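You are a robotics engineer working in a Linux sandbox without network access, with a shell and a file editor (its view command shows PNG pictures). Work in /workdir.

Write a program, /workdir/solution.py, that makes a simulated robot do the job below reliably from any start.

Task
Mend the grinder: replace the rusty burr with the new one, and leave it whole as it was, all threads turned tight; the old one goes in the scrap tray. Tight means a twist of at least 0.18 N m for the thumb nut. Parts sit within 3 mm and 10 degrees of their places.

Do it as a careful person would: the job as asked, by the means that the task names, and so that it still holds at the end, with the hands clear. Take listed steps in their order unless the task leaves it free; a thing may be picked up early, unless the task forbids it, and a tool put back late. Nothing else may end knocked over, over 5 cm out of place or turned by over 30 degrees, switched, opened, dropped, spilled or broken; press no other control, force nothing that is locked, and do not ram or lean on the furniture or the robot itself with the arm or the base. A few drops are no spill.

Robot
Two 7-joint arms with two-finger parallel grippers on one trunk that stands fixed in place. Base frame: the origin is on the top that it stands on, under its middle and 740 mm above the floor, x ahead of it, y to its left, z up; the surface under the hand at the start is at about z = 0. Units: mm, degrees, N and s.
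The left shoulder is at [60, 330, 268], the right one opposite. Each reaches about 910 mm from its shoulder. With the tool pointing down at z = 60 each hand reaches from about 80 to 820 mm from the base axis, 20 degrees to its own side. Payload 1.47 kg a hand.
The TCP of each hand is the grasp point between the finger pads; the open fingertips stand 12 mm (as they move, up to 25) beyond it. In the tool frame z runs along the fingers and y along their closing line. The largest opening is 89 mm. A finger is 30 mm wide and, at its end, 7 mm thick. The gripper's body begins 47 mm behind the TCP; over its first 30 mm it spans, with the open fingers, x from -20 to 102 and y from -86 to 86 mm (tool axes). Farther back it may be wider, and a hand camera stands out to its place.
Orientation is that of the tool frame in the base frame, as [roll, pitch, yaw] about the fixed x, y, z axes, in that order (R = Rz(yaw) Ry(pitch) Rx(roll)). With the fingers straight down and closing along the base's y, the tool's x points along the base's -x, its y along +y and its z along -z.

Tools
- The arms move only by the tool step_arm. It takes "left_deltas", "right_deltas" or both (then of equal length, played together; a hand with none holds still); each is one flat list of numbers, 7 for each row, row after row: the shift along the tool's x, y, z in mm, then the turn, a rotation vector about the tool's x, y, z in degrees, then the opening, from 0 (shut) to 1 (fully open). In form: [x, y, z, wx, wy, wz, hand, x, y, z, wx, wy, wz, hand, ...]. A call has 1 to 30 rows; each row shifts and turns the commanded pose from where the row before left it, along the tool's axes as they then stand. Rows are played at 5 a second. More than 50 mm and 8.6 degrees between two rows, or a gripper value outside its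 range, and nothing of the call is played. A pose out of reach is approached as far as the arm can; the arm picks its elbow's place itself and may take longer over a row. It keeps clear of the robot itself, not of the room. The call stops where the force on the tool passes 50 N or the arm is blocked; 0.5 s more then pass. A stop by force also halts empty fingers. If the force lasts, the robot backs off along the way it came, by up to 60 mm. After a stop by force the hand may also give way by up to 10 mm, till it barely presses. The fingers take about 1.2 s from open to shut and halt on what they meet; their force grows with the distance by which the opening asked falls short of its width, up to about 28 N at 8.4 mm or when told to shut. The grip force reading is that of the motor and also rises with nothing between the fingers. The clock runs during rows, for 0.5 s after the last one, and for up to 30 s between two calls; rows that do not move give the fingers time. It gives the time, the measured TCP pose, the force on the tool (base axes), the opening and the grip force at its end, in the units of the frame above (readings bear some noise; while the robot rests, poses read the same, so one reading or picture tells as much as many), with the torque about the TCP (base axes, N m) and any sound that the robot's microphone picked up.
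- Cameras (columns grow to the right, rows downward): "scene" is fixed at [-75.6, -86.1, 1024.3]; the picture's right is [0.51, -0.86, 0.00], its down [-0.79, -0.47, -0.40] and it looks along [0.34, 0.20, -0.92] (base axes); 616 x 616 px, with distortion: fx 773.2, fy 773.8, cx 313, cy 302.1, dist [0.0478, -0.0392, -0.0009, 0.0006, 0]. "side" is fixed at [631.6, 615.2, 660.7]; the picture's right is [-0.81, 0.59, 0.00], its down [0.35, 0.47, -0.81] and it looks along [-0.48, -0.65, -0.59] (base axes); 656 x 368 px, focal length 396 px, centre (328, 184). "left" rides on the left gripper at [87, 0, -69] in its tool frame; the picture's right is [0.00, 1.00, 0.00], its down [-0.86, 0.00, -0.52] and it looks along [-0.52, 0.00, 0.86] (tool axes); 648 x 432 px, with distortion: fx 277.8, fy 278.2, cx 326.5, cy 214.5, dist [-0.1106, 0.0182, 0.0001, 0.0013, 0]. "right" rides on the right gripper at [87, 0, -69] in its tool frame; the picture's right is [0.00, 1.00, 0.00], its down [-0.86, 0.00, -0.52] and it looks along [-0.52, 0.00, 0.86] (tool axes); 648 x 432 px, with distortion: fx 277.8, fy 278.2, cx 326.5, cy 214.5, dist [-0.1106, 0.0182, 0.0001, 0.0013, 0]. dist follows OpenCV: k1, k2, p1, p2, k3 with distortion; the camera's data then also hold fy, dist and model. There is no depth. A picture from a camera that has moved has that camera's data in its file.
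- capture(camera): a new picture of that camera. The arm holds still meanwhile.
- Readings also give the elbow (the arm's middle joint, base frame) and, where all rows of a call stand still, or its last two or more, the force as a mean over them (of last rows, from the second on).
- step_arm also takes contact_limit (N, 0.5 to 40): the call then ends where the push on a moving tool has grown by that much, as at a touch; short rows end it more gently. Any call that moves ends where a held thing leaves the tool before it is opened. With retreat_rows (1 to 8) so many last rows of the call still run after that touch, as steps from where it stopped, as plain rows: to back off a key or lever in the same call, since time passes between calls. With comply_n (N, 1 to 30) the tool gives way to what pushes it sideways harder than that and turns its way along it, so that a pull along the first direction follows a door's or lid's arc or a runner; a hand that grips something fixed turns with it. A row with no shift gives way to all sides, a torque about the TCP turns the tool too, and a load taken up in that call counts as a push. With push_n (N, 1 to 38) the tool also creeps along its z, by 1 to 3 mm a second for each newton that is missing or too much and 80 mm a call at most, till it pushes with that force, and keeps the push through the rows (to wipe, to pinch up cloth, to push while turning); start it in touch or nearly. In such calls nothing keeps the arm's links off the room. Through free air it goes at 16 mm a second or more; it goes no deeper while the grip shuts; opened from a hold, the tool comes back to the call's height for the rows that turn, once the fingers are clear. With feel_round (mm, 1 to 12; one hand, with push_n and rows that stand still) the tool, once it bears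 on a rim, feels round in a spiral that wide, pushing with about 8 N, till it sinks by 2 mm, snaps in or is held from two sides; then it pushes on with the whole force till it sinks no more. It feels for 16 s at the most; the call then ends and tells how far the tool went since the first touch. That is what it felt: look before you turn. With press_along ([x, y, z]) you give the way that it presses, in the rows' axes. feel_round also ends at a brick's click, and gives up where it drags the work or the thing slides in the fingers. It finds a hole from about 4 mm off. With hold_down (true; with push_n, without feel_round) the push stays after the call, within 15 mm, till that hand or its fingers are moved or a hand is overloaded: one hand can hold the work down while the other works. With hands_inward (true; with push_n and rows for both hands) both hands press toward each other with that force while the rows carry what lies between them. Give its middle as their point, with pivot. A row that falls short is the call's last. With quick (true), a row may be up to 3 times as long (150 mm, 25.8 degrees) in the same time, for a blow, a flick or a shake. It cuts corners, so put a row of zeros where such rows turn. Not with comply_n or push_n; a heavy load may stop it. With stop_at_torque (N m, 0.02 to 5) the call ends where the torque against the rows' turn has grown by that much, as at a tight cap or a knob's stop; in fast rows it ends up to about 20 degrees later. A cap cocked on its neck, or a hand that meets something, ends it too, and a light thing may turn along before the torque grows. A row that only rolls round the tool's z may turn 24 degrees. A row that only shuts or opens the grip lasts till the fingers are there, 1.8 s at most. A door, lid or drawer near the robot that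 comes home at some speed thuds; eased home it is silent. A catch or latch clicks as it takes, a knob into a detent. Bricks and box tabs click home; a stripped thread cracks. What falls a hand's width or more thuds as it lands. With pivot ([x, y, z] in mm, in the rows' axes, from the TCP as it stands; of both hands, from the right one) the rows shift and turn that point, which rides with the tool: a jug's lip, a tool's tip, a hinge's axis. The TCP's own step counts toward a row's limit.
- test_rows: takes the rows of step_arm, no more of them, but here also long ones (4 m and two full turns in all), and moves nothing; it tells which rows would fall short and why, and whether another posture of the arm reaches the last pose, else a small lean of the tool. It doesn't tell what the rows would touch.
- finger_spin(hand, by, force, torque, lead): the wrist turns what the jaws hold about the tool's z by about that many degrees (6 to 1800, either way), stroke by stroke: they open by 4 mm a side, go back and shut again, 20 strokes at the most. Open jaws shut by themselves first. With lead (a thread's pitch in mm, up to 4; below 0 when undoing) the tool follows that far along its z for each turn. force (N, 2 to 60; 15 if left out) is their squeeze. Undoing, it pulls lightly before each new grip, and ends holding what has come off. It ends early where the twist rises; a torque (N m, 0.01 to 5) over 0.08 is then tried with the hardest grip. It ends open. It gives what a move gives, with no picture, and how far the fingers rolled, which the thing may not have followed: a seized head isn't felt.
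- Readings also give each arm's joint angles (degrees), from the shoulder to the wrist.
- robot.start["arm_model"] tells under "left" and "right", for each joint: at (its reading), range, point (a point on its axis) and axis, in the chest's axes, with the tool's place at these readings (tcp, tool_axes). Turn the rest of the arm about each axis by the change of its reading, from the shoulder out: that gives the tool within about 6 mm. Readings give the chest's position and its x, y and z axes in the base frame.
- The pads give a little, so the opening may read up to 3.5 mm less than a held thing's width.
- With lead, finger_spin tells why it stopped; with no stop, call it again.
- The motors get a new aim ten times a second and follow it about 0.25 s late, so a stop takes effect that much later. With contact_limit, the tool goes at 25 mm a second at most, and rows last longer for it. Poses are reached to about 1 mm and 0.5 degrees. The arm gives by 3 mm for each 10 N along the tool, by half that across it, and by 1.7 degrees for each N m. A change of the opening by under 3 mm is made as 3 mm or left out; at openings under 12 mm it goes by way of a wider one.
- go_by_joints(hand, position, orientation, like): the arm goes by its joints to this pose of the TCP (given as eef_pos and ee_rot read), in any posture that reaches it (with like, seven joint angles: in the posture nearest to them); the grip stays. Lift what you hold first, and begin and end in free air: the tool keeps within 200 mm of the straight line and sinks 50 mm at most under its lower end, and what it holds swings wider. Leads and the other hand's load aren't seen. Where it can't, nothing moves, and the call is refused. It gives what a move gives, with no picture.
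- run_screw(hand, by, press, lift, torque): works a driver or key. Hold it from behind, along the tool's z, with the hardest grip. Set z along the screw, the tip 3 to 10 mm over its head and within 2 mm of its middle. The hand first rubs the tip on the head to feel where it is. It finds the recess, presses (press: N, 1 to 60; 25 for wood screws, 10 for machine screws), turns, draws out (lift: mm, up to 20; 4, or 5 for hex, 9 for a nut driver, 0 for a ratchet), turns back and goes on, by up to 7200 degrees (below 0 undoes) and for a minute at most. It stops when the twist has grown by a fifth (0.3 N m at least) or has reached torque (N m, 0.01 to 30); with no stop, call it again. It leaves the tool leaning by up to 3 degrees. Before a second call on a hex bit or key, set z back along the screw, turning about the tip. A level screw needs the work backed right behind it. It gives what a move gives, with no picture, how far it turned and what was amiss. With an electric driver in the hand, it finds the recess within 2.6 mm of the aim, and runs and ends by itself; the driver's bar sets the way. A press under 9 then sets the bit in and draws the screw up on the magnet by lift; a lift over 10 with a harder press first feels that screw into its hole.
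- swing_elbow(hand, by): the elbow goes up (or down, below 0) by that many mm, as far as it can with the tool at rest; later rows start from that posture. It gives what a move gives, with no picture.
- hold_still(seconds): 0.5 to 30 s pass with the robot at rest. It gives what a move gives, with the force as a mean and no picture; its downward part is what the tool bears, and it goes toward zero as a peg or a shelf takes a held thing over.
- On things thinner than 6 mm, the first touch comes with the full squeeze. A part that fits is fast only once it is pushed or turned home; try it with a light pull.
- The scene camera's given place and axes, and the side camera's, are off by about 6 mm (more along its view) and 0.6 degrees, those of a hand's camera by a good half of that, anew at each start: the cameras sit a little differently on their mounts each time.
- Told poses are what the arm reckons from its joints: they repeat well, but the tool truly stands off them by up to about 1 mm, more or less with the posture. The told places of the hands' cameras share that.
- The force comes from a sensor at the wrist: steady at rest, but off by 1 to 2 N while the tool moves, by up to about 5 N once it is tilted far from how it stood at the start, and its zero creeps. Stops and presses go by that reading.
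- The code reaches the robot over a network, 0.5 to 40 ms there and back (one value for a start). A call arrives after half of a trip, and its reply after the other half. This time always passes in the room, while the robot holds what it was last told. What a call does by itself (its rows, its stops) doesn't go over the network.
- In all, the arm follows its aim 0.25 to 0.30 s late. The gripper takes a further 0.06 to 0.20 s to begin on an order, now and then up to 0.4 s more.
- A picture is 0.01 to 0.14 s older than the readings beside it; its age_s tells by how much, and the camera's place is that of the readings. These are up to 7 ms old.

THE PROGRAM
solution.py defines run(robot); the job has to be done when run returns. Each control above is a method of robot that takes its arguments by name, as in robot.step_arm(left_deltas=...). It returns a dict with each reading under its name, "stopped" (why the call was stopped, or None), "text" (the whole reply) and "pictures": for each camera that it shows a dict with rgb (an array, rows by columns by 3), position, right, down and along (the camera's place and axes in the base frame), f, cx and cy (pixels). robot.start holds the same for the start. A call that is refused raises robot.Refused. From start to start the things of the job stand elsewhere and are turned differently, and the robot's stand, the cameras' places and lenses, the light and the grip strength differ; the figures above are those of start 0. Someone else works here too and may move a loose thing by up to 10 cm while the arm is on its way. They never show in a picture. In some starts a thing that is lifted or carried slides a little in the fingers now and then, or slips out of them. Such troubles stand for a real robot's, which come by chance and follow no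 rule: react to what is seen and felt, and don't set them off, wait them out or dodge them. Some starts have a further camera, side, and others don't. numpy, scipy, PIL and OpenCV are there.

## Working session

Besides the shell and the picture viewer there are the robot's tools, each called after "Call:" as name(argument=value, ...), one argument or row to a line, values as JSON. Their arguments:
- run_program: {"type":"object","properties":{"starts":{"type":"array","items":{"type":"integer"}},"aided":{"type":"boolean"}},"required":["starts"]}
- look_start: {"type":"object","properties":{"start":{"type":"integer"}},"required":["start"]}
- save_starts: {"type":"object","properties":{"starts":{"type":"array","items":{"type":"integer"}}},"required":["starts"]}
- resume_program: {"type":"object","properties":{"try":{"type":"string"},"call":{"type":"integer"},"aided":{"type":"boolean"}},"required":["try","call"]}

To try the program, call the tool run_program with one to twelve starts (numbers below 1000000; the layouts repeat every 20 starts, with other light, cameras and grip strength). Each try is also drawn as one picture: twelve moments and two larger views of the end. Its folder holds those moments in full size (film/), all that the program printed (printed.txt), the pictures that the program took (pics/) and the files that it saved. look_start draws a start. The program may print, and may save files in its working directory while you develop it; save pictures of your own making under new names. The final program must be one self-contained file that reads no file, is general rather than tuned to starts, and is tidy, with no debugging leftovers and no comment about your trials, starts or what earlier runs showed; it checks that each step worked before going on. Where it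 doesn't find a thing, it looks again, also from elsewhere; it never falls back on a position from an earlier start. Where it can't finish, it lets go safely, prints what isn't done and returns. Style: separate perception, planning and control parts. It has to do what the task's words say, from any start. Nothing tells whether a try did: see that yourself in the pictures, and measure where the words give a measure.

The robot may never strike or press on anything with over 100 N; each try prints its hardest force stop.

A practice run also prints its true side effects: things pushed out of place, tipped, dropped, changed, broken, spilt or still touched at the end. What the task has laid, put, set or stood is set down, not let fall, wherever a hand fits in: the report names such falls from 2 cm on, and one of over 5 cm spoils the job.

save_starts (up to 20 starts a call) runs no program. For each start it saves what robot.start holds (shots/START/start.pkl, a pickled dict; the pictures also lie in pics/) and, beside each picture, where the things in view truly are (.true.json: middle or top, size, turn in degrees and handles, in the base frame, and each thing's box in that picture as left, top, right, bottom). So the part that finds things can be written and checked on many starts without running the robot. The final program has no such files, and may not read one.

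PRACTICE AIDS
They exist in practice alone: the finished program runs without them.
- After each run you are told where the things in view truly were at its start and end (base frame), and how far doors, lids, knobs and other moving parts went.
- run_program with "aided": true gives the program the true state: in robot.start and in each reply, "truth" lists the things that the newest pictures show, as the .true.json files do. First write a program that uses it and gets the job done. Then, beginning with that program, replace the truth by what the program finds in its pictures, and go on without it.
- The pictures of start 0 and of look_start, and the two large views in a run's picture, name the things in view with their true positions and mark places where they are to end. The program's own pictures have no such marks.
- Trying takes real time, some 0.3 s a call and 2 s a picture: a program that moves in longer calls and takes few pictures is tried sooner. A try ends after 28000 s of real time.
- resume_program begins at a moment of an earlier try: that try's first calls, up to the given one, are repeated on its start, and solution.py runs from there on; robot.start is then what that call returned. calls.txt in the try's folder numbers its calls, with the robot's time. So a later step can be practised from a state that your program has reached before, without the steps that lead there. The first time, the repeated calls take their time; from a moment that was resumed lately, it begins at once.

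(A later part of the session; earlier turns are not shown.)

View /workdir/tmp/sheet0.png

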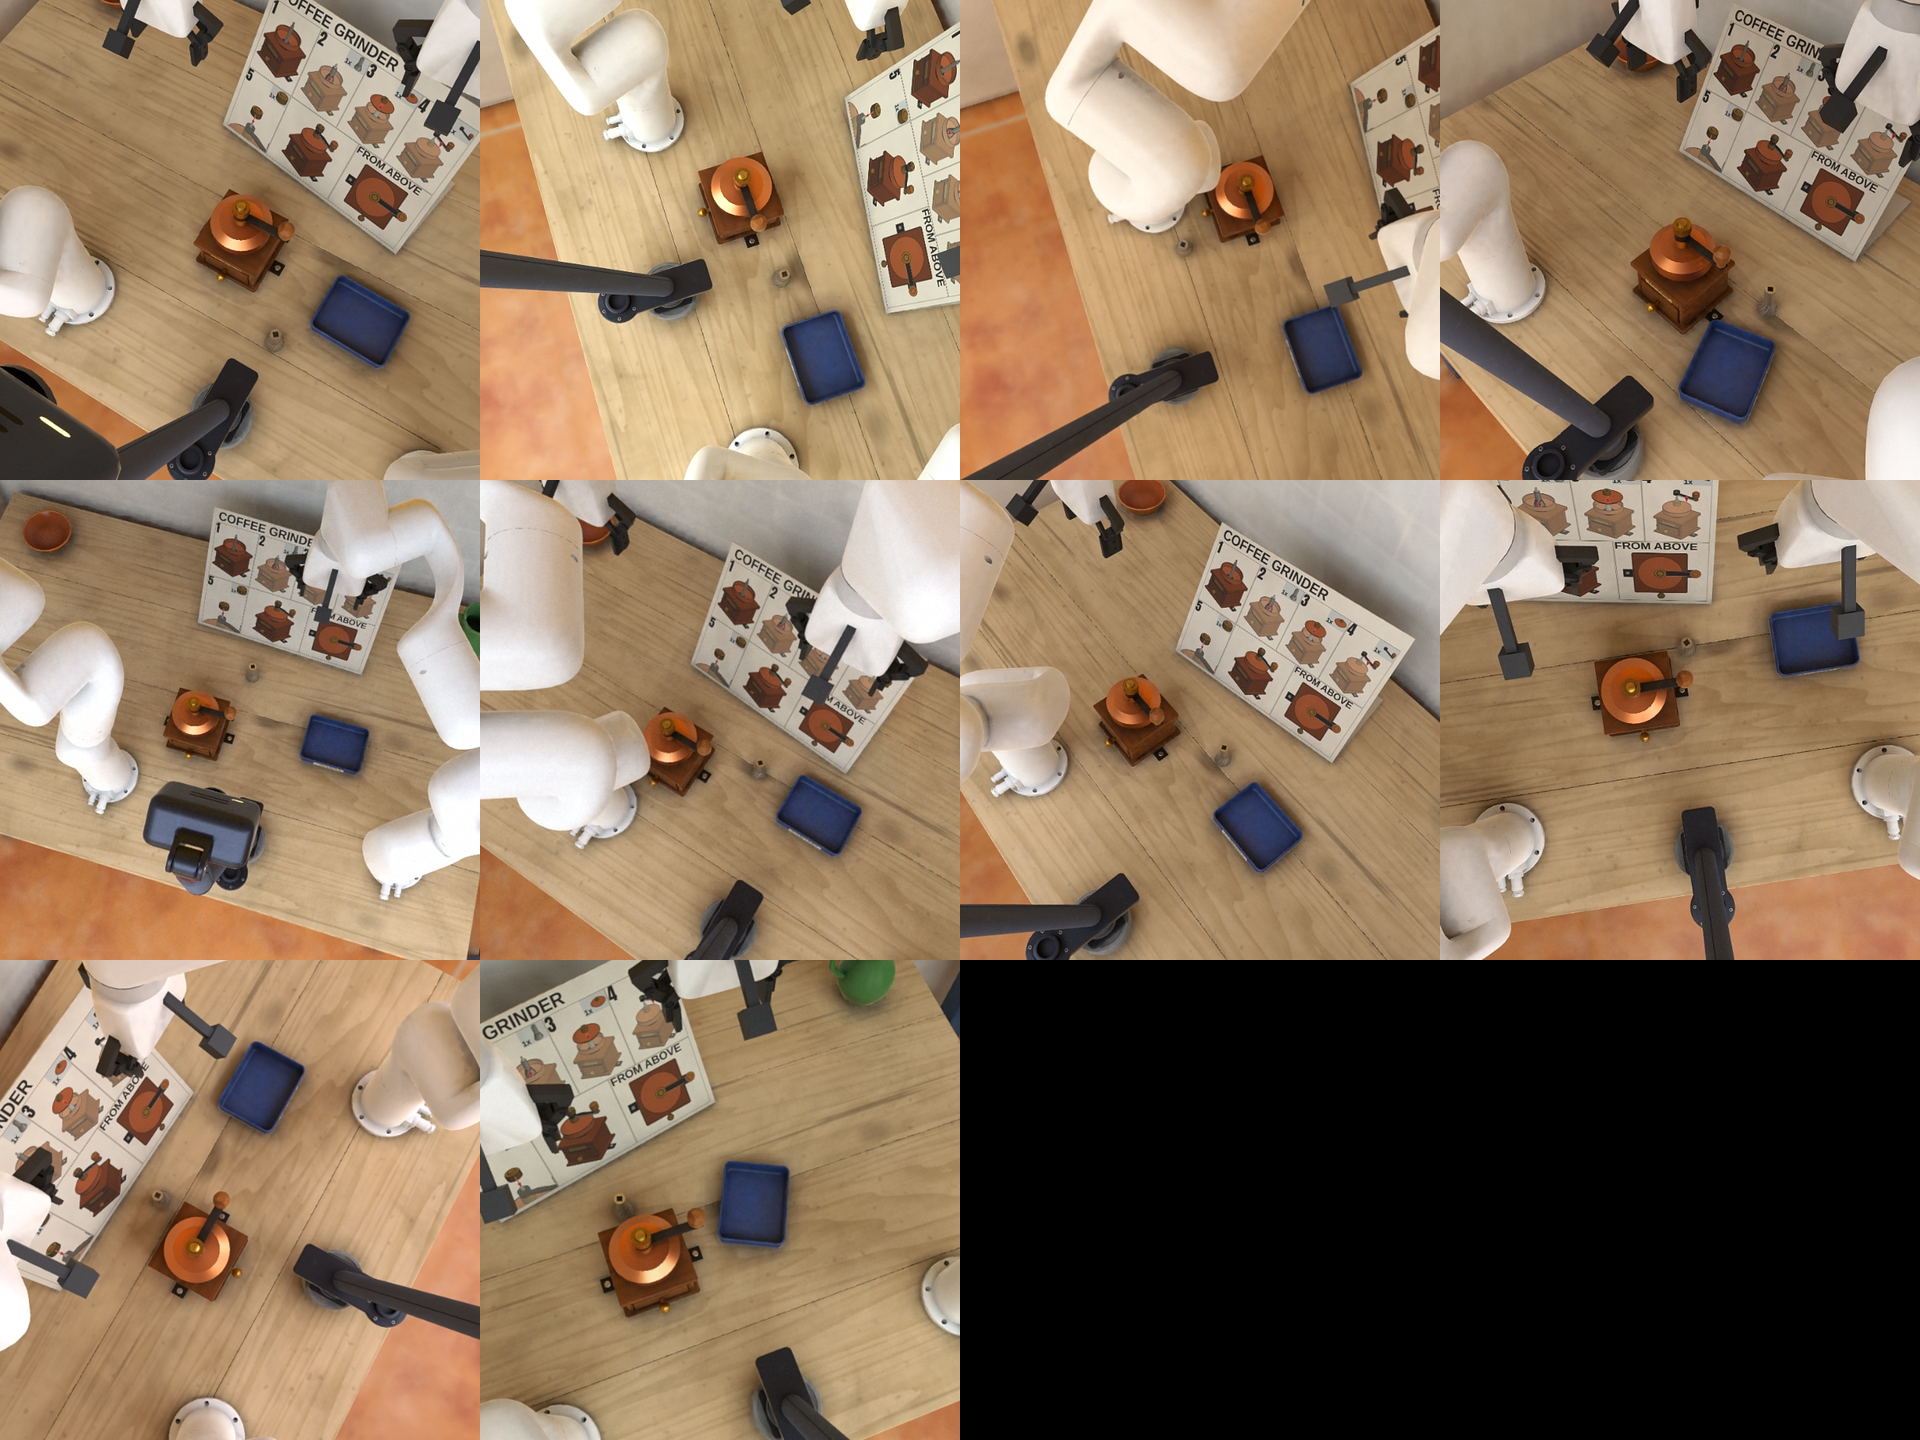

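View /workdir/tmp/sheet10.png

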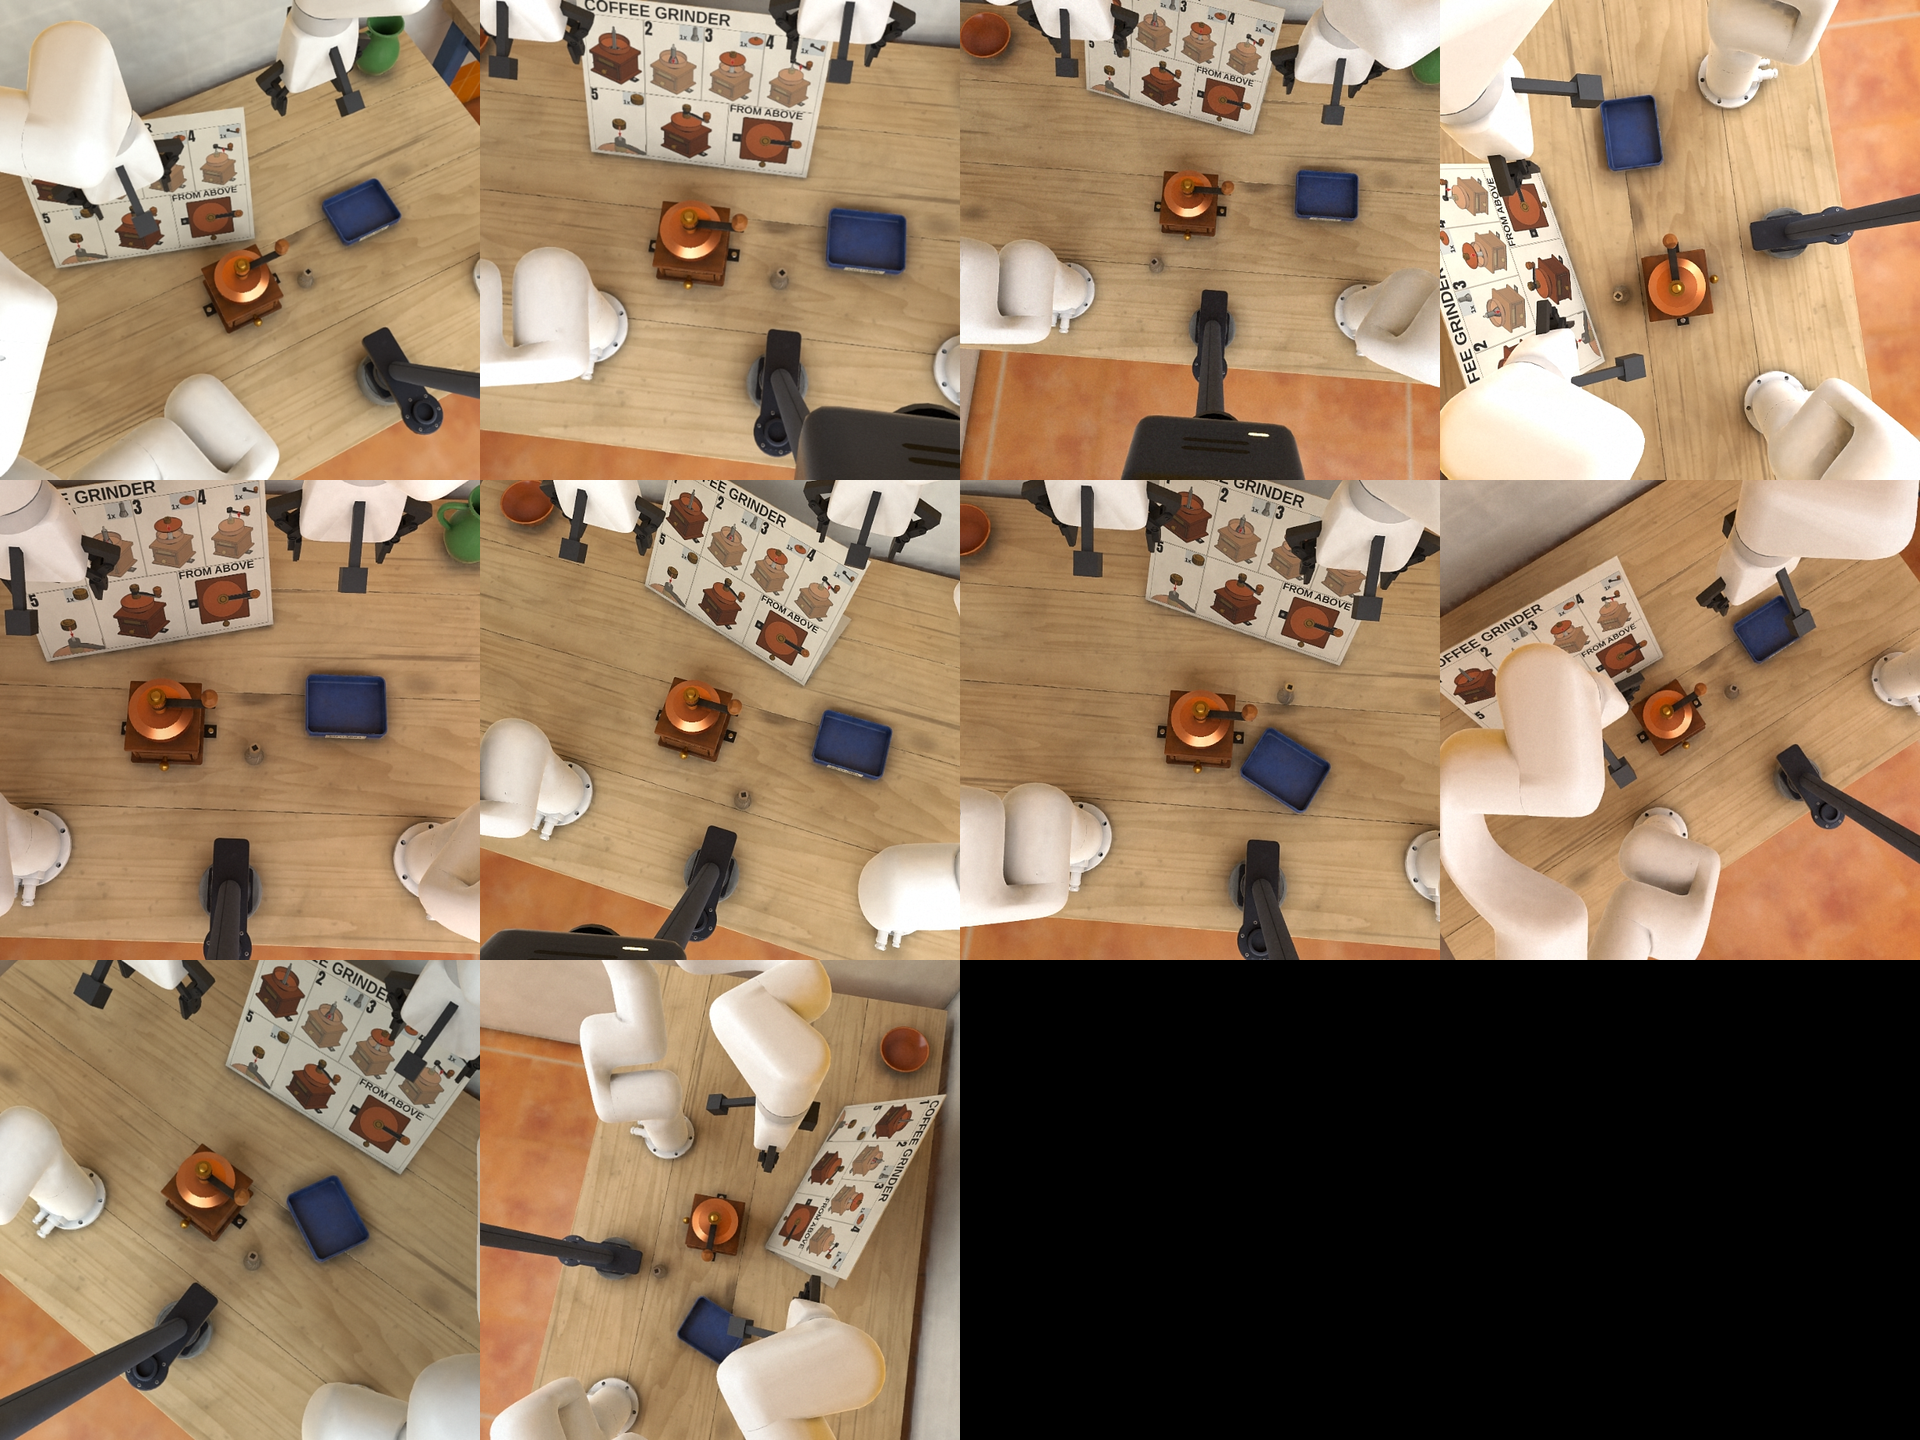

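```bash
cd /workdir; mkdir -p dev; cat > dev/base.py <<'EOF'
import math, pickle, os
import numpy as np
from scipy.spatial.transform import Rotation as Rot

def down(yaw, lean=0.0):
    """tool pointing down; yaw 0: camera toward the robot (-x), closing along y"""
    R0 = np.array([[-1,0,0],[0,1,0],[0,0,-1.]])
    return Rot.from_euler('z', yaw, degrees=True).as_matrix() @ R0 @ Rot.from_euler('y', lean, degrees=True).as_matrix()

class Arm:
    def __init__(s, robot, side):
        s.r, s.side = robot, side
        s.take(robot.start)
        s.grip = min(1.0, s.width/88.7)
        s.n = 0
    def take(s, rep):
        s.rep = rep
        s.p = np.array(rep[s.side+'_eef_pos'], float)
        s.R = Rot.from_euler('xyz', rep[s.side+'_ee_rot'], degrees=True).as_matrix()
        s.width = rep[s.side+'_grip_width']
    def rows(s, p, R, grip, step=40., turn=8.):
        p = np.array(p, float)
        rv = Rot.from_matrix(s.R.T @ R).as_rotvec()
        n = max(1, math.ceil(np.linalg.norm(p-s.p)/step), math.ceil(np.degrees(np.linalg.norm(rv))/turn))
        out = []
        for i in range(n):
            Ri = s.R @ Rot.from_rotvec(rv*i/n).as_matrix()
            out.append([*(Ri.T @ (p-s.p)/n), *np.degrees(rv/n), grip])
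        return out
    def play(s, rows, **kw):
        for i in range(0, len(rows), 30):
            rep = s.r.step_arm(**{s.side+'_deltas': [float(v) for r in rows[i:i+30] for v in r]}, **kw)
            s.take(rep)
            if rep['stopped']:
                print('STOPPED', rep['stopped']); break
        return rep
    def go(s, p, R=None, grip=None, step=40., turn=8., **kw):
        if grip is not None: s.grip = grip
        R = s.R if R is None else R
        rep = s.play(s.rows(p, R, s.grip, step, turn), **kw)
        print('go', np.round(p,1), '->', s.p, 'rot', rep[s.side+'_ee_rot'], 'F', rep[s.side+'_wrist_force'], 'T', rep[s.side+'_ft_torque'], 'w', s.width, 'J', rep[s.side+'_joint angles'], 'pics', list(rep.get('pictures', {})))
        return rep
    def hand(s, g, n=1):
        s.grip = g
        rep = s.play([[0,0,0,0,0,0,g]]*n)
        print('hand', g, s.p, 'w', s.width, 'gf', rep[s.side+'_gripper_force'], 'F', rep[s.side+'_wrist_force'], 'T', rep[s.side+'_ft_torque'])
        return rep
    def snap(s, name, cam=None):
        rep = s.r.capture(camera=cam or s.side)
        pickle.dump(rep, open(name+'.pkl','wb'))
        return rep
    def cam_at(s, target, dist, yaw, lean=0.):
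        R = down(yaw, lean)
        along = R @ np.array([-0.52,0,0.855])
        return np.array(target) - along*dist - R @ np.array([87,0,-69.]), R
EOF
cat > dev/e1.py <<'EOF'
def run(robot):
    print(os.getcwd(), os.listdir('.'))
    L = Arm(robot,'left'); Rr = Arm(robot,'right')
    print(robot.start.get('truth'))
    rep = Rr.go([380,-330,400], down(0))
    print(rep['text'], list(rep))
    L.go([370,60,380], down(0))
    L.go([400,60,300], down(0,-25))
    rep = L.snap('leaf1'); print(rep['text'], list(rep))
    L.go([420,-20,260], down(0,-25)); L.snap('leaf2')
    L.go([440,140,260], down(0,-25)); L.snap('leaf3')
    L.go([440,140,150], down(0,-10)); L.snap('leaf4')
    L.go([400,140,300], down(0))
    L.go([270,120,260], down(0)); L.snap('g1')
    L.go([270,120,215], down(0)); L.snap('g2')
    L.go([270,120,215], down(-60)); L.snap('g3')
    L.go([150,-14,260], down(-90)); 
    L.go([150,-14,100], down(-90)); L.snap('b1')
    L.go([150,-14,300], down(-90)); 
EOF
cat dev/base.py dev/e1.py > solution.py
```

```text
(no output)
```

Call:
run_program(
  starts=[0],
  aided=true,
)

```text
start 0: the program ran to its end; ended at 20 s after 21 calls; force stops 0; side effects: none; picture: runs/002_start0/film.png
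truly, at the start (base frame, mm): new burr middle [150.0, -14.0, 28.0], turned 39.0 degrees; hopper lid middle [270.0, 120.0, 132.0], turned -90.0 degrees; grinder crank middle [270.0, 79.0, 170.0], turned -90.0 degrees; thumb nut middle [270.0, 120.0, 174.0], turned -90.0 degrees; scrap tray top [251.0, -123.0, 4.0], turned 88.0 degrees; grounds drawer middle [255.0, 120.0, 24.0], slid to 0.0 (shut 0.0, open 60.0); grinder leaflet middle [534.0, 61.0, 133.0], turned -101.0 degrees
truly, at the end (base frame, mm): new burr middle [150.0, -14.0, 28.0], turned 39.0 degrees; hopper lid middle [270.0, 120.0, 132.0], turned -90.0 degrees; grinder crank middle [270.0, 79.0, 170.0], turned -90.0 degrees; thumb nut middle [270.0, 120.0, 174.0], turned -90.0 degrees; scrap tray top [251.0, -123.0, 4.0], turned 88.0 degrees; grounds drawer middle [255.0, 120.0, 24.0], slid to 0.0 (shut 0.0, open 60.0); scrap tray middle [251.0, -123.0, 14.0], turned 88.0 degrees; grinder leaflet middle [534.0, 61.0, 133.0], turned -101.0 degrees
truly, parts that move: grounds drawer slides from 0 (shut) to 60 (open) mm: 0 at the start, 0 to 0 on the way, 0 at the end
_wrist_force', 'left_ft_torque', 'left_grip_width', 'left_gripper_force', 'left_joint angles', 'left_elbow', 'right_eef_pos', 'right_ee_rot', 'right_wrist_force', 'right_ft_torque', 'right_grip_width', 'right_gripper_force', 'right_joint angles', 'right_elbow', "right joints allow a turn about the tool's z of", 'chest position', 'chest axes', 'truth', 'pictures']
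go [370  60 380] -> [369.9  60.2 380.1] rot [179.9, 0.0, 180.0] F [-0.1, 0.3, 0.0] T [-0.04, -0.01, -0.01] w 88.7 J [76.8, -14.5, -30.3, 104.8, -7.3, 87.9, -132.4] pics []
go [400  60 300] -> [399.9  60.4 300.2] rot [-179.9, 24.8, -179.8] F [-0.3, 0.1, -0.2] T [-0.02, -0.04, 0.0] w 88.7 J [72.8, -23.9, -22.9, 132.3, -33.7, 57.7, -114.1] pics []
taken ['stopped', 'text', 'taken', 'truth', 'pictures']
go [420 -20 260] -> [420.2 -21.2 259.3] rot [179.9, 25.3, 179.8] F [-0.3, -0.2, 0.4] T [0.03, -0.01, 0.01] w 88.7 J [74.6, -5.9, -22.8, 123.7, -29.4, 49.3, -111.5] pics []
go [440 140 260] -> [439.7 140.7 260.1] rot [-179.9, 24.8, -179.9] F [-0.4, 0.1, 0.1] T [0.0, -0.04, -0.01] w 88.7 J [66.1, -28.5, -31.0, 141.2, -39.0, 48.9, -121.8] pics []
go [440 140 150] -> [440.5 140.5 149.5] rot [-180.0, 10.0, -180.0] F [-0.2, 0.1, -0.1] T [-0.01, -0.01, -0.01] w 88.7 J [73.5, -10.6, -45.2, 141.4, -19.8, 38.9, -137.1] pics []
go [400 140 300] -> [400.  139.3 299.4] rot [180.0, 0.3, 179.7] F [-0.4, -0.1, -0.2] T [0.01, -0.05, -0.01] w 88.7 J [75.3, -23.4, -38.5, 122.7, -14.9, 76.3, -137.6] pics []
go [270 120 260] -> [269.3 119.8 261.4] rot [180.0, 0.3, -179.7] F [-0.1, 0.0, 0.1] T [-0.01, -0.01, 0.0] w 88.7 J [74.7, -39.8, -23.2, 142.9, -15.4, 74.8, -119.2] pics []
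go [270 120 215] -> [270.  120.2 214.4] rot [179.9, -0.6, 179.9] F [-0.7, 0.0, 0.2] T [0.0, -0.09, -0.01] w 88.7 J [74.2, -37.7, -25.8, 149.0, -16.3, 67.1, -120.2] pics []
go [270 120 215] -> [269.7 119.3 215.8] rot [179.9, 0.1, 120.0] F [-0.1, 0.3, 0.3] T [-0.05, -0.02, -0.01] w 88.7 J [90.3, -44.4, -38.2, 148.3, -27.3, 71.4, -169.8] pics []
go [150 -14 260] -> [150.  -14.  260.3] rot [179.8, -0.1, 90.0] F [-0.6, -0.4, 0.5] T [0.01, -0.07, -0.03] w 88.7 J [134.3, -37.3, -47.4, 132.8, -27.5, 76.3, -169.4] pics []
go [150 -14 100] -> [150.  -13.6  99.2] rot [179.9, 0.0, 90.0] F [-0.2, 0.0, 0.1] T [0.02, -0.02, 0.0] w 88.7 J [141.8, -22.6, -68.1, 149.1, -30.9, 44.1, -171.4] pics []
go [150 -14 300] -> [150.8 -13.6 300. ] rot [-179.9, 0.3, 90.0] F [-0.2, -0.2, -0.2] T [0.02, -0.03, 0.0] w 88.7 J [134.0, -37.6, -44.5, 127.3, -25.6, 82.1, -170.2] pics []
```

```bash
cd /workdir; ls -R runs | head -70; head -c 3500 runs/002_start0/printed.txt; cat runs/002_start0/calls.txt | cut -c1-200; ls
```

```text
runs:
002_start0

runs/002_start0:
b1.pkl
calls.txt
film
film.png
g1.pkl
g2.pkl
g3.pkl
leaf1.pkl
leaf2.pkl
leaf3.pkl
leaf4.pkl
pics
printed.txt
solution.py

runs/002_start0/film:
00_0s.png
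01_0s.png
02_5s.png
03_5s.png
04_5s.png
05_11s.png
06_11s.png
07_17s.png
08_17s.png
09_17s.png
10_20s.png
11_20s.png

runs/002_start0/pics:
000_left.json
000_left.png
000_right.json
000_right.png
000_scene.json
000_scene.png
000_side.json
000_side.png
005_left.json
005_left.png
007_left.json
007_left.png
009_left.json
009_left.png
011_left.json
011_left.png
015_left.json
015_left.png
017_left.json
017_left.png
019_left.json
019_left.png
023_left.json
023_left.png
/workdir/runs/002_start0 ['.link', 'solution.py', 'printed.txt', 'pics']
[{'name': 'new burr', 'centre': [150.0, -14.0, 28.0], 'size': [33.0, 33.0, 56.0], 'yaw': 39.0, 'tilt': 0, 'foot_top_z': [0.0, 56.0]}, {'name': 'hopper lid', 'centre': [270.0, 120.0, 132.0], 'size': [100.0, 100.0, 36.0], 'yaw': -90.0, 'tilt': 0, 'foot_top_z': [114.0, 150.0]}, {'name': 'grinder crank', 'centre': [270.0, 79.0, 170.0], 'size': [104.0, 25.0, 40.0], 'yaw': -90.0, 'tilt': 0, 'foot_top_z': [150.0, 190.0]}, {'name': 'thumb nut', 'centre': [270.0, 120.0, 174.0], 'size': [27.0, 27.0, 20.0], 'yaw': -90.0, 'tilt': 0, 'foot_top_z': [164.0, 184.0]}, {'name': 'scrap tray', 'top': [251.0, -123.0, 4.0], 'size': [128.0, 98.0], 'yaw': 88.0}, {'name': 'grounds drawer', 'centre': [255.0, 120.0, 24.0], 'handles': [[198.0, 120.0, 30.0]], 'moves': 'slides', 'axis': [-1.0, 0.0, 0.0], 'now': 0.0, 'shut_open': [0.0, 60.0]}, {'name': 'grinder leaflet', 'centre': [534.0, 61.0, 133.0], 'size': [420.0, 193.0, 265.0], 'yaw': -101.0, 'tilt': 0, 'foot_top_z': [0.0, 265.0]}]
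go [ 380 -330  400] -> [ 379.5 -329.8  399.9] rot [179.9, 0.0, 179.8] F [0.1, 0.0, 0.1] T [-0.01, 0.03, -0.01] w 88.7 J [26.3, -30.6, -17.7, 115.2, -8.9, 94.1, -169.6] pics []
t: 2.0
left_eef_pos: [363.4, 286.4, 366.8]
left_ee_rot: [-180.0, 0.0, 180.0]
left_wrist_force: [-0.1, 0.0, 0.0]
left_ft_torque: [0.0, -0.02, 0.0]
left_grip_width: 88.7
left_gripper_force: 0.0
left_joint angles: [65.8, -44.8, -35.3, 122.2, -24.2, 96.2, -143.7]
left_elbow: [14.9, 503.0, 506.2]
right_eef_pos: [379.5, -329.8, 399.9]
right_ee_rot: [179.9, 0.0, 179.8]
right_wrist_force: [0.1, 0.0, 0.1]
right_ft_torque: [-0.01, 0.03, -0.01]
right_grip_width: 88.7
right_gripper_force: 0.1
right_joint angles: [26.3, -30.6, -17.7, 115.2, -8.9, 94.1, -169.6]
right_elbow: [-28.0, -391.0, 546.0]
right joints allow a turn about the tool's z of: [360.0, -80.0]
chest position: [0.0, 0.0, 268.0]
chest axes: [[1.0, -0.0001, 0.0], [0.0001, 1.0, 0.0], [0.0, 0.0, 1.0]] ['stopped', 'text', 't', 'left_eef_pos', 'left_ee_rot', 'left_wrist_force', 'left_ft_torque', 'left_grip_width', 'left_gripper_force', 'left_joint angles', 'left_elbow', 'right_eef_pos', 'right_ee_rot', 'right_wrist_force', 'right_ft_torque', 'right_grip_width', 'right_gripper_force', 'right_joint angles', 'right_elbow', "right joints allow a turn about the tool's z of", 'chest position', 'chest axes', 'truth', 'pictures']
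go [370  60 380] -> [369.9  60.2 380.1] rot [179.9, 0.0, 180.0] F [-0.1, 0.3, 0.0] T [-0.04, -0.01, -0.01] w 88.7 J [76.8, -14.5, -30.3, 104.8, -7.3, 87.9, -132.4] pics []
go [400  60 300] -> [399.9  60.4 300.2] rot [-179.9, 24.8, -179.8] F [-0.3, 0.1, -0.2] T [-0.02, -0.04, 0.0] w 88.7 J [72.8, -23.9, -22.9, 132.3, -33.7, 57.7, -114.1] pics []
taken ['stopped', 'text', 'taken', 'truth', 'pictures']
go [420 -20 260] -> [420.2 -21.2 259.3] rot [179.9, 25.3, 179.8] F [-0.3, -0.2, 0.4] T [0.03, -0.01, 0.01] w 88.7 J [74.6, -5.9, -22.8, 123.7, -29.4, 49.3, -111.5] pics []
go [440 140 260] -> [439.7 140.7 260.1] rot [-179.9, 24.8, -179.9] F [-0.4, 0.1, 0.1] T [0.0, -0.04, -0.01] w 88.7 J [66.1, -28.5, -31.0, 141.2, -39.0, 48.9, -121.8] pics []
go [440 140 150] -> [440.5 140.5 149.5] rot [-180.0, 10.0, -180.0] F [-0.2, 0.1, -0.1] T [-0.01, -0.01, -0.01] w 88.7 J [73.5, -10.6, -45.2, 141.4, -19.8, 38.9, -137.1] pics []
go [400 140 300] -> [400.  139.3 299.4] rot [180.0, 0.3, 179.7] F [-0.4, -0.1, -0.2] T [0.01, -0.05, -0.01] w 88.7 J [75.3, -23.4, -38.5, 122.7, -14.9, 76.3, -137.6] pi1 2.0 s step_arm
2 3.9 s step_arm
3 5.2 s step_arm
4 5.3 s capture
5 6.4 s step_arm
6 6.4 s capture
7 8.2 s step_arm
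8 8.2 s capture
9 9.3 s step_arm
10 9.3 s capture
11 10.7 s step_arm
12 12.1 s step_arm
13 12.1 s capture
14 13.2 s step_arm
15 13.3 s capture
16 15.4 s step_arm
17 15.4 s capture
18 17.1 s step_arm
19 18.6 s step_arm
20 18.7 s capture
21 20.4 s step_arm
dev
pics
runs
shots
solution.py
start0
tmp
```

```bash
cd /workdir; cat > dev/sheet.py <<'EOF'
import sys
from PIL import Image, ImageDraw
# usage: sheet.py out cols scale [crop=x0,y0,x1,y1] [rot] files...
a=sys.argv[1:]
out,cols,sc=a[0],int(a[1]),float(a[2]); a=a[3:]
crop=None; rot=False
while a and (a[0].startswith('crop=') or a[0]=='rot'):
    if a[0]=='rot': rot=True
    else: crop=tuple(map(int,a[0][5:].split(',')))
    a=a[1:]
ims=[]
for f in a:
    im=Image.open(f).convert('RGB')
    if crop: im=im.crop(crop)
    if rot: im=im.rotate(180)
    im=im.resize((int(im.width*sc),int(im.height*sc)),Image.BICUBIC)
    ImageDraw.Draw(im).text((3,3),'/'.join(f.split('/')[-3:]),fill=(255,255,0))
    ims.append(im)
w=max(i.width for i in ims); h=max(i.height for i in ims)
W=Image.new('RGB',(w*cols,h*((len(ims)+cols-1)//cols)))
for k,im in enumerate(ims): W.paste(im,((k%cols)*w,(k//cols)*h))
W.save(out)
EOF
P=runs/002_start0/pics; python3 dev/sheet.py tmp/a.png 2 1.5 rot $P/005_left.png $P/007_left.png $P/009_left.png $P/011_left.png; python3 dev/sheet.py tmp/b.png 2 1.5 $P/015_left.png $P/017_left.png $P/019_left.png $P/023_left.png
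```

```text
(no output)
```

View /workdir/tmp/a.png

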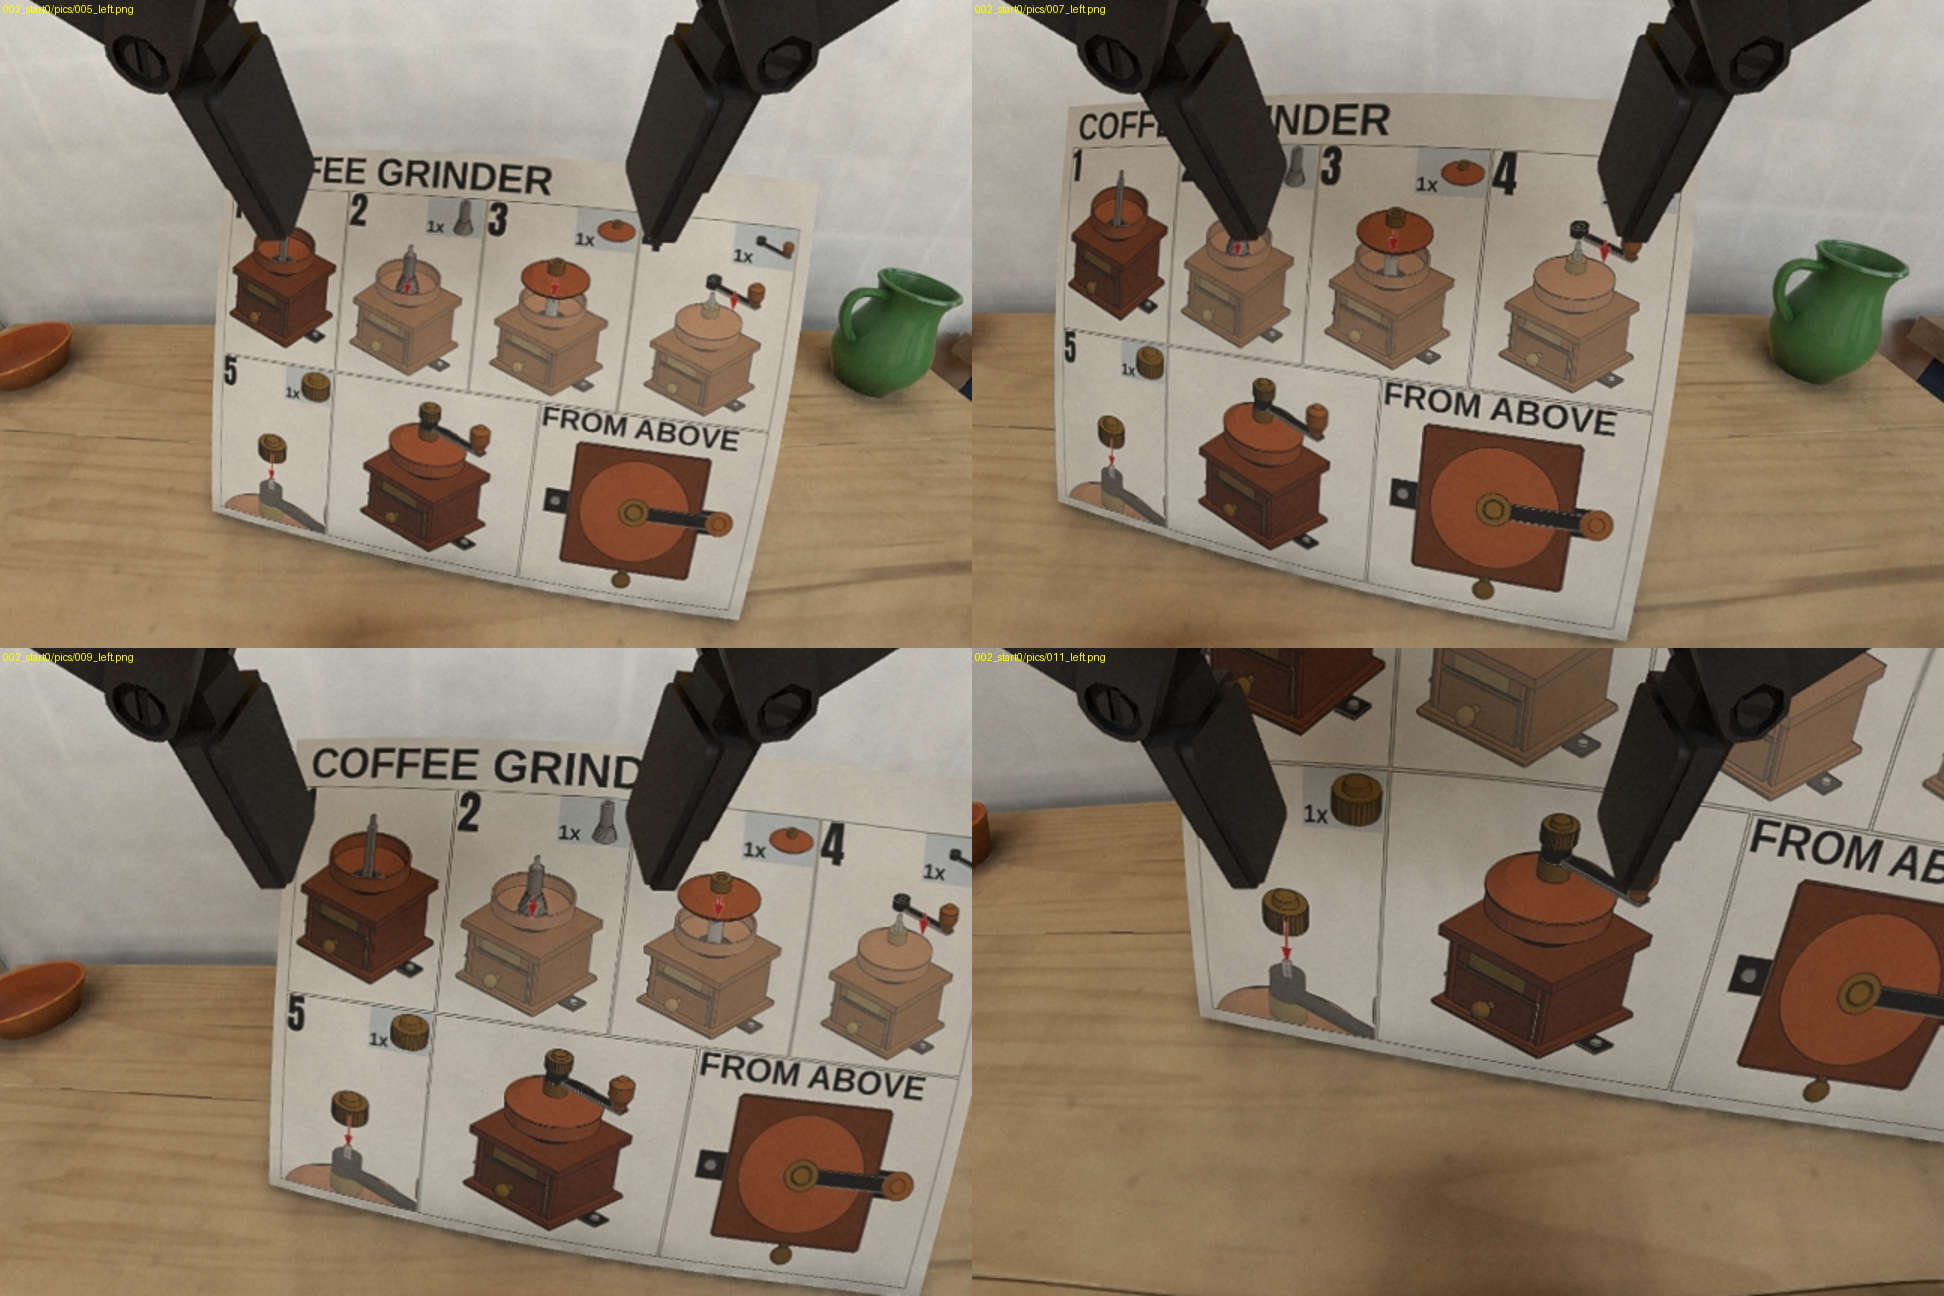

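View /workdir/tmp/b.png

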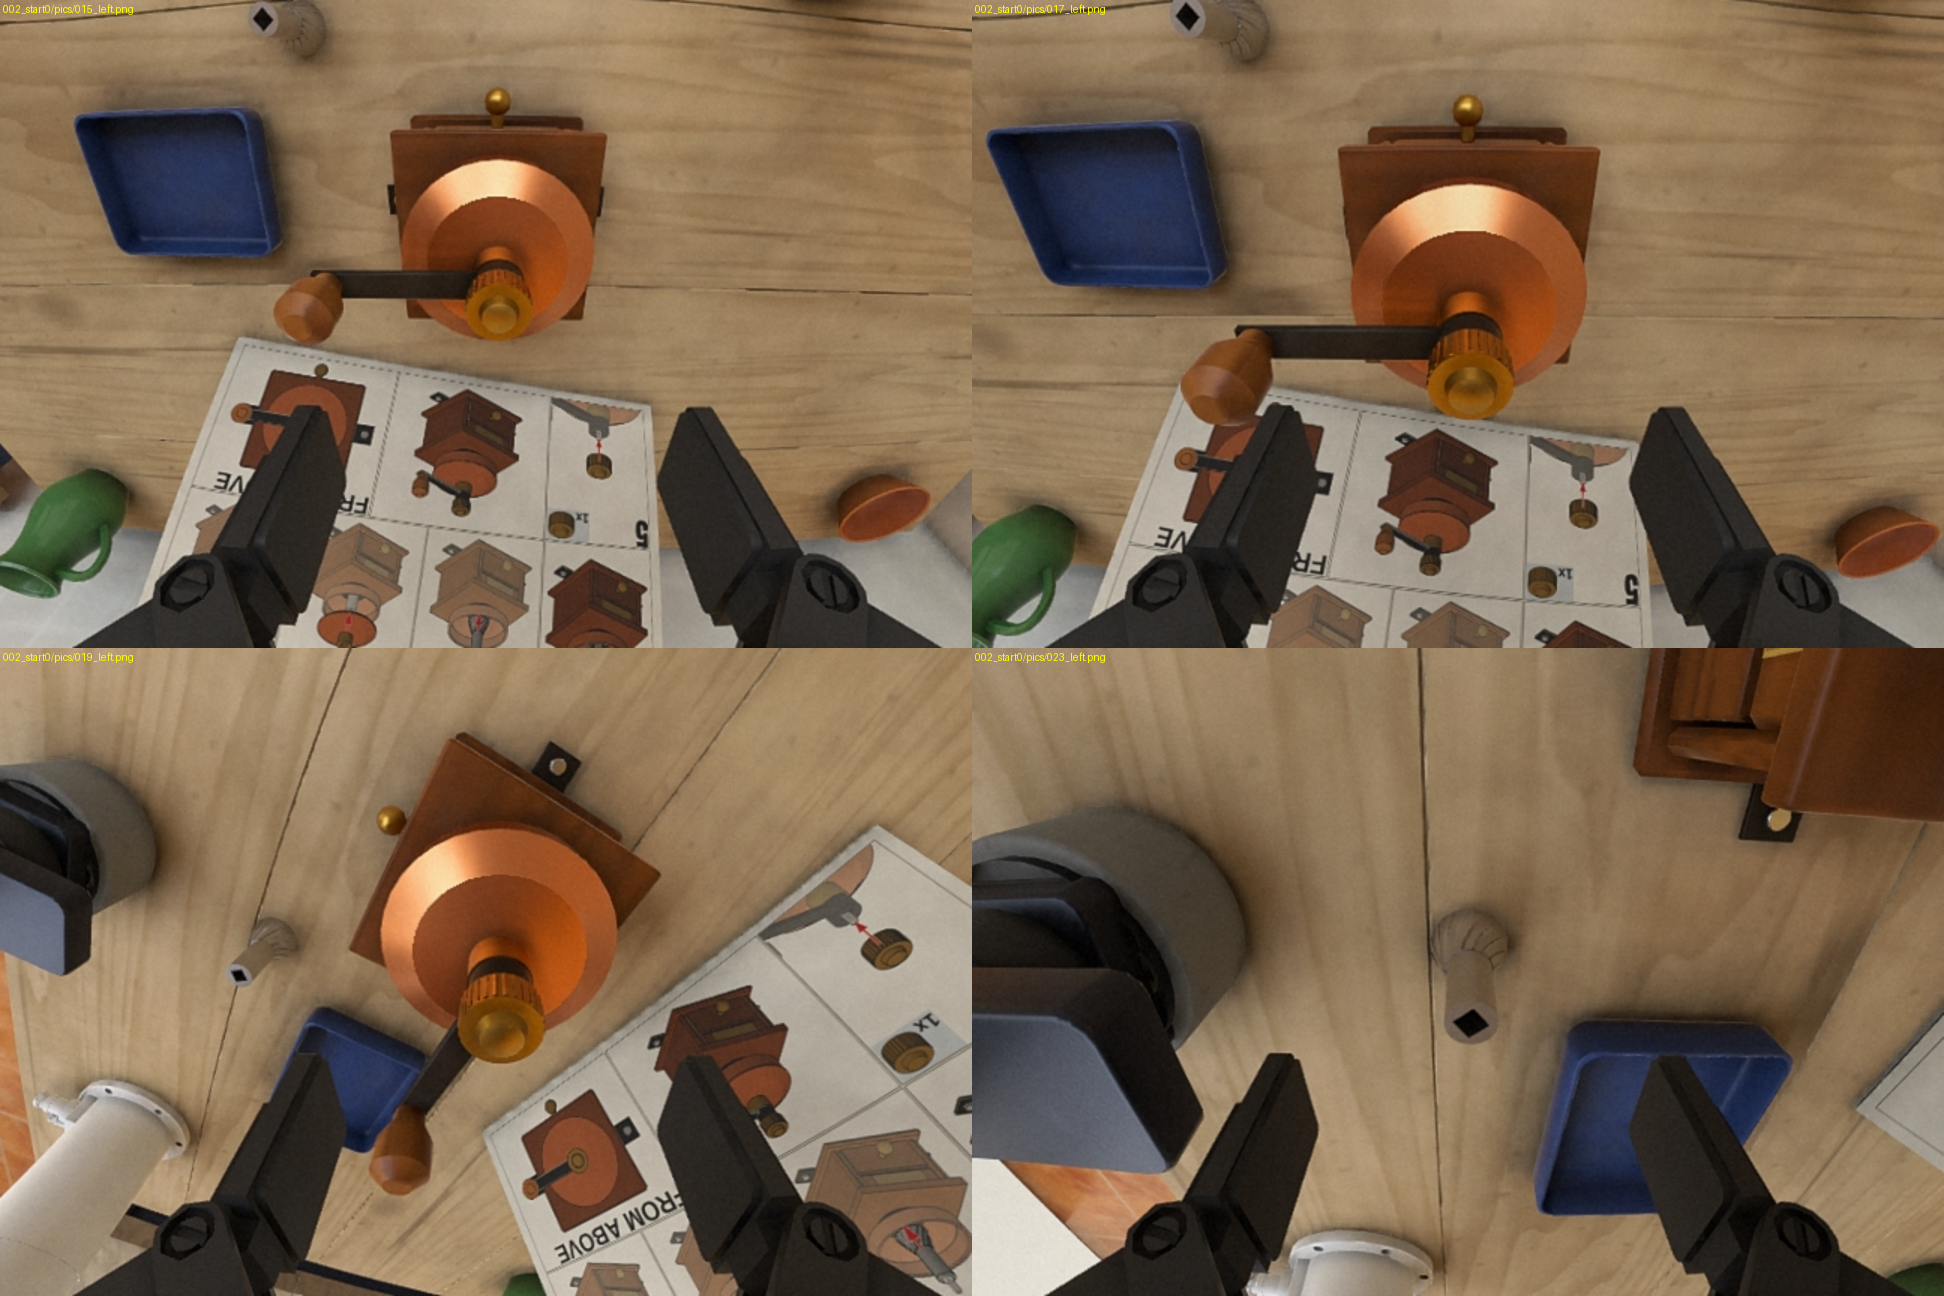

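```bash
cd /workdir; cat >> dev/base.py <<'EOF'

def truth(rep, names=('burr','lid','crank','nut')):
    for t in rep.get('truth') or []:
        if any(n in t['name'] for n in names):
            print('   T', t['name'], t.get('centre'), t.get('size'), 'yaw', t.get('yaw'), 'tilt', t.get('tilt'), t.get('foot_top_z'), {k:v for k,v in t.items() if k not in ('name','centre','size','yaw','tilt','foot_top_z','box')})
def extra(rep):
    print('   X', {k:v for k,v in rep.items() if not k.startswith(('left_','right_','chest')) and k not in ('text','truth','pictures')})
    print('   TXT', [l for l in rep['text'].split('\n') if not l.startswith(('left_','right_','chest'))])
EOF
cat > dev/e2.py <<'EOF'
def run(robot):
    L = Arm(robot,'left'); Rr = Arm(robot,'right')
    rep = Rr.go([380,-330,400], down(0))
    L.go([270,300,300], down(0), grip=0)
    L.go([270,300,45], down(0), grip=0)
    L.snap('closed')
    rep=L.go([270,300,15], step=2, contact_limit=3); extra(rep)
    rep=robot.hold_still(seconds=0.5); L.take(rep); print(L.p, rep['left_wrist_force'])
    L.go([270,300,45], down(0), grip=0.3); L.hand(0.3); L.snap('w30')
    rep=L.go([270,300,15], step=2, contact_limit=3); extra(rep)
    rep=robot.hold_still(seconds=0.5); L.take(rep); print(L.p, rep['left_wrist_force'])
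    L.go([270,300,45], down(0), grip=0.5); L.hand(0.5); L.snap('w50')
    rep=L.go([270,300,15], step=2, contact_limit=3); extra(rep)
    rep=robot.hold_still(seconds=0.5); L.take(rep); print(L.p, rep['left_wrist_force'])
    L.go([270,300,260], down(0), grip=1)
    p,R = L.cam_at([270,120,160], 190, 0, -40)
    L.go(p+[0,0,60],R); L.go(p,R); L.snap('s1')
    L.go([270,120,240], down(0))
    L.go([270,120,191], down(0), grip=0.5); L.snap('n0')
    L.hand(0); L.snap('n1')
    rep = robot.finger_spin(hand='left', by=-360, force=30, torque=0.6, lead=-1.0); L.take(rep); print(rep['text']); extra(rep)
    truth(L.snap('n2'))
    rep = robot.finger_spin(hand='left', by=-1800, force=20, lead=-1.0); L.take(rep); print(rep['text']); extra(rep)
    truth(L.snap('n3'))
EOF
cat dev/base.py dev/e2.py > solution.py
```

```text
(no output)
```

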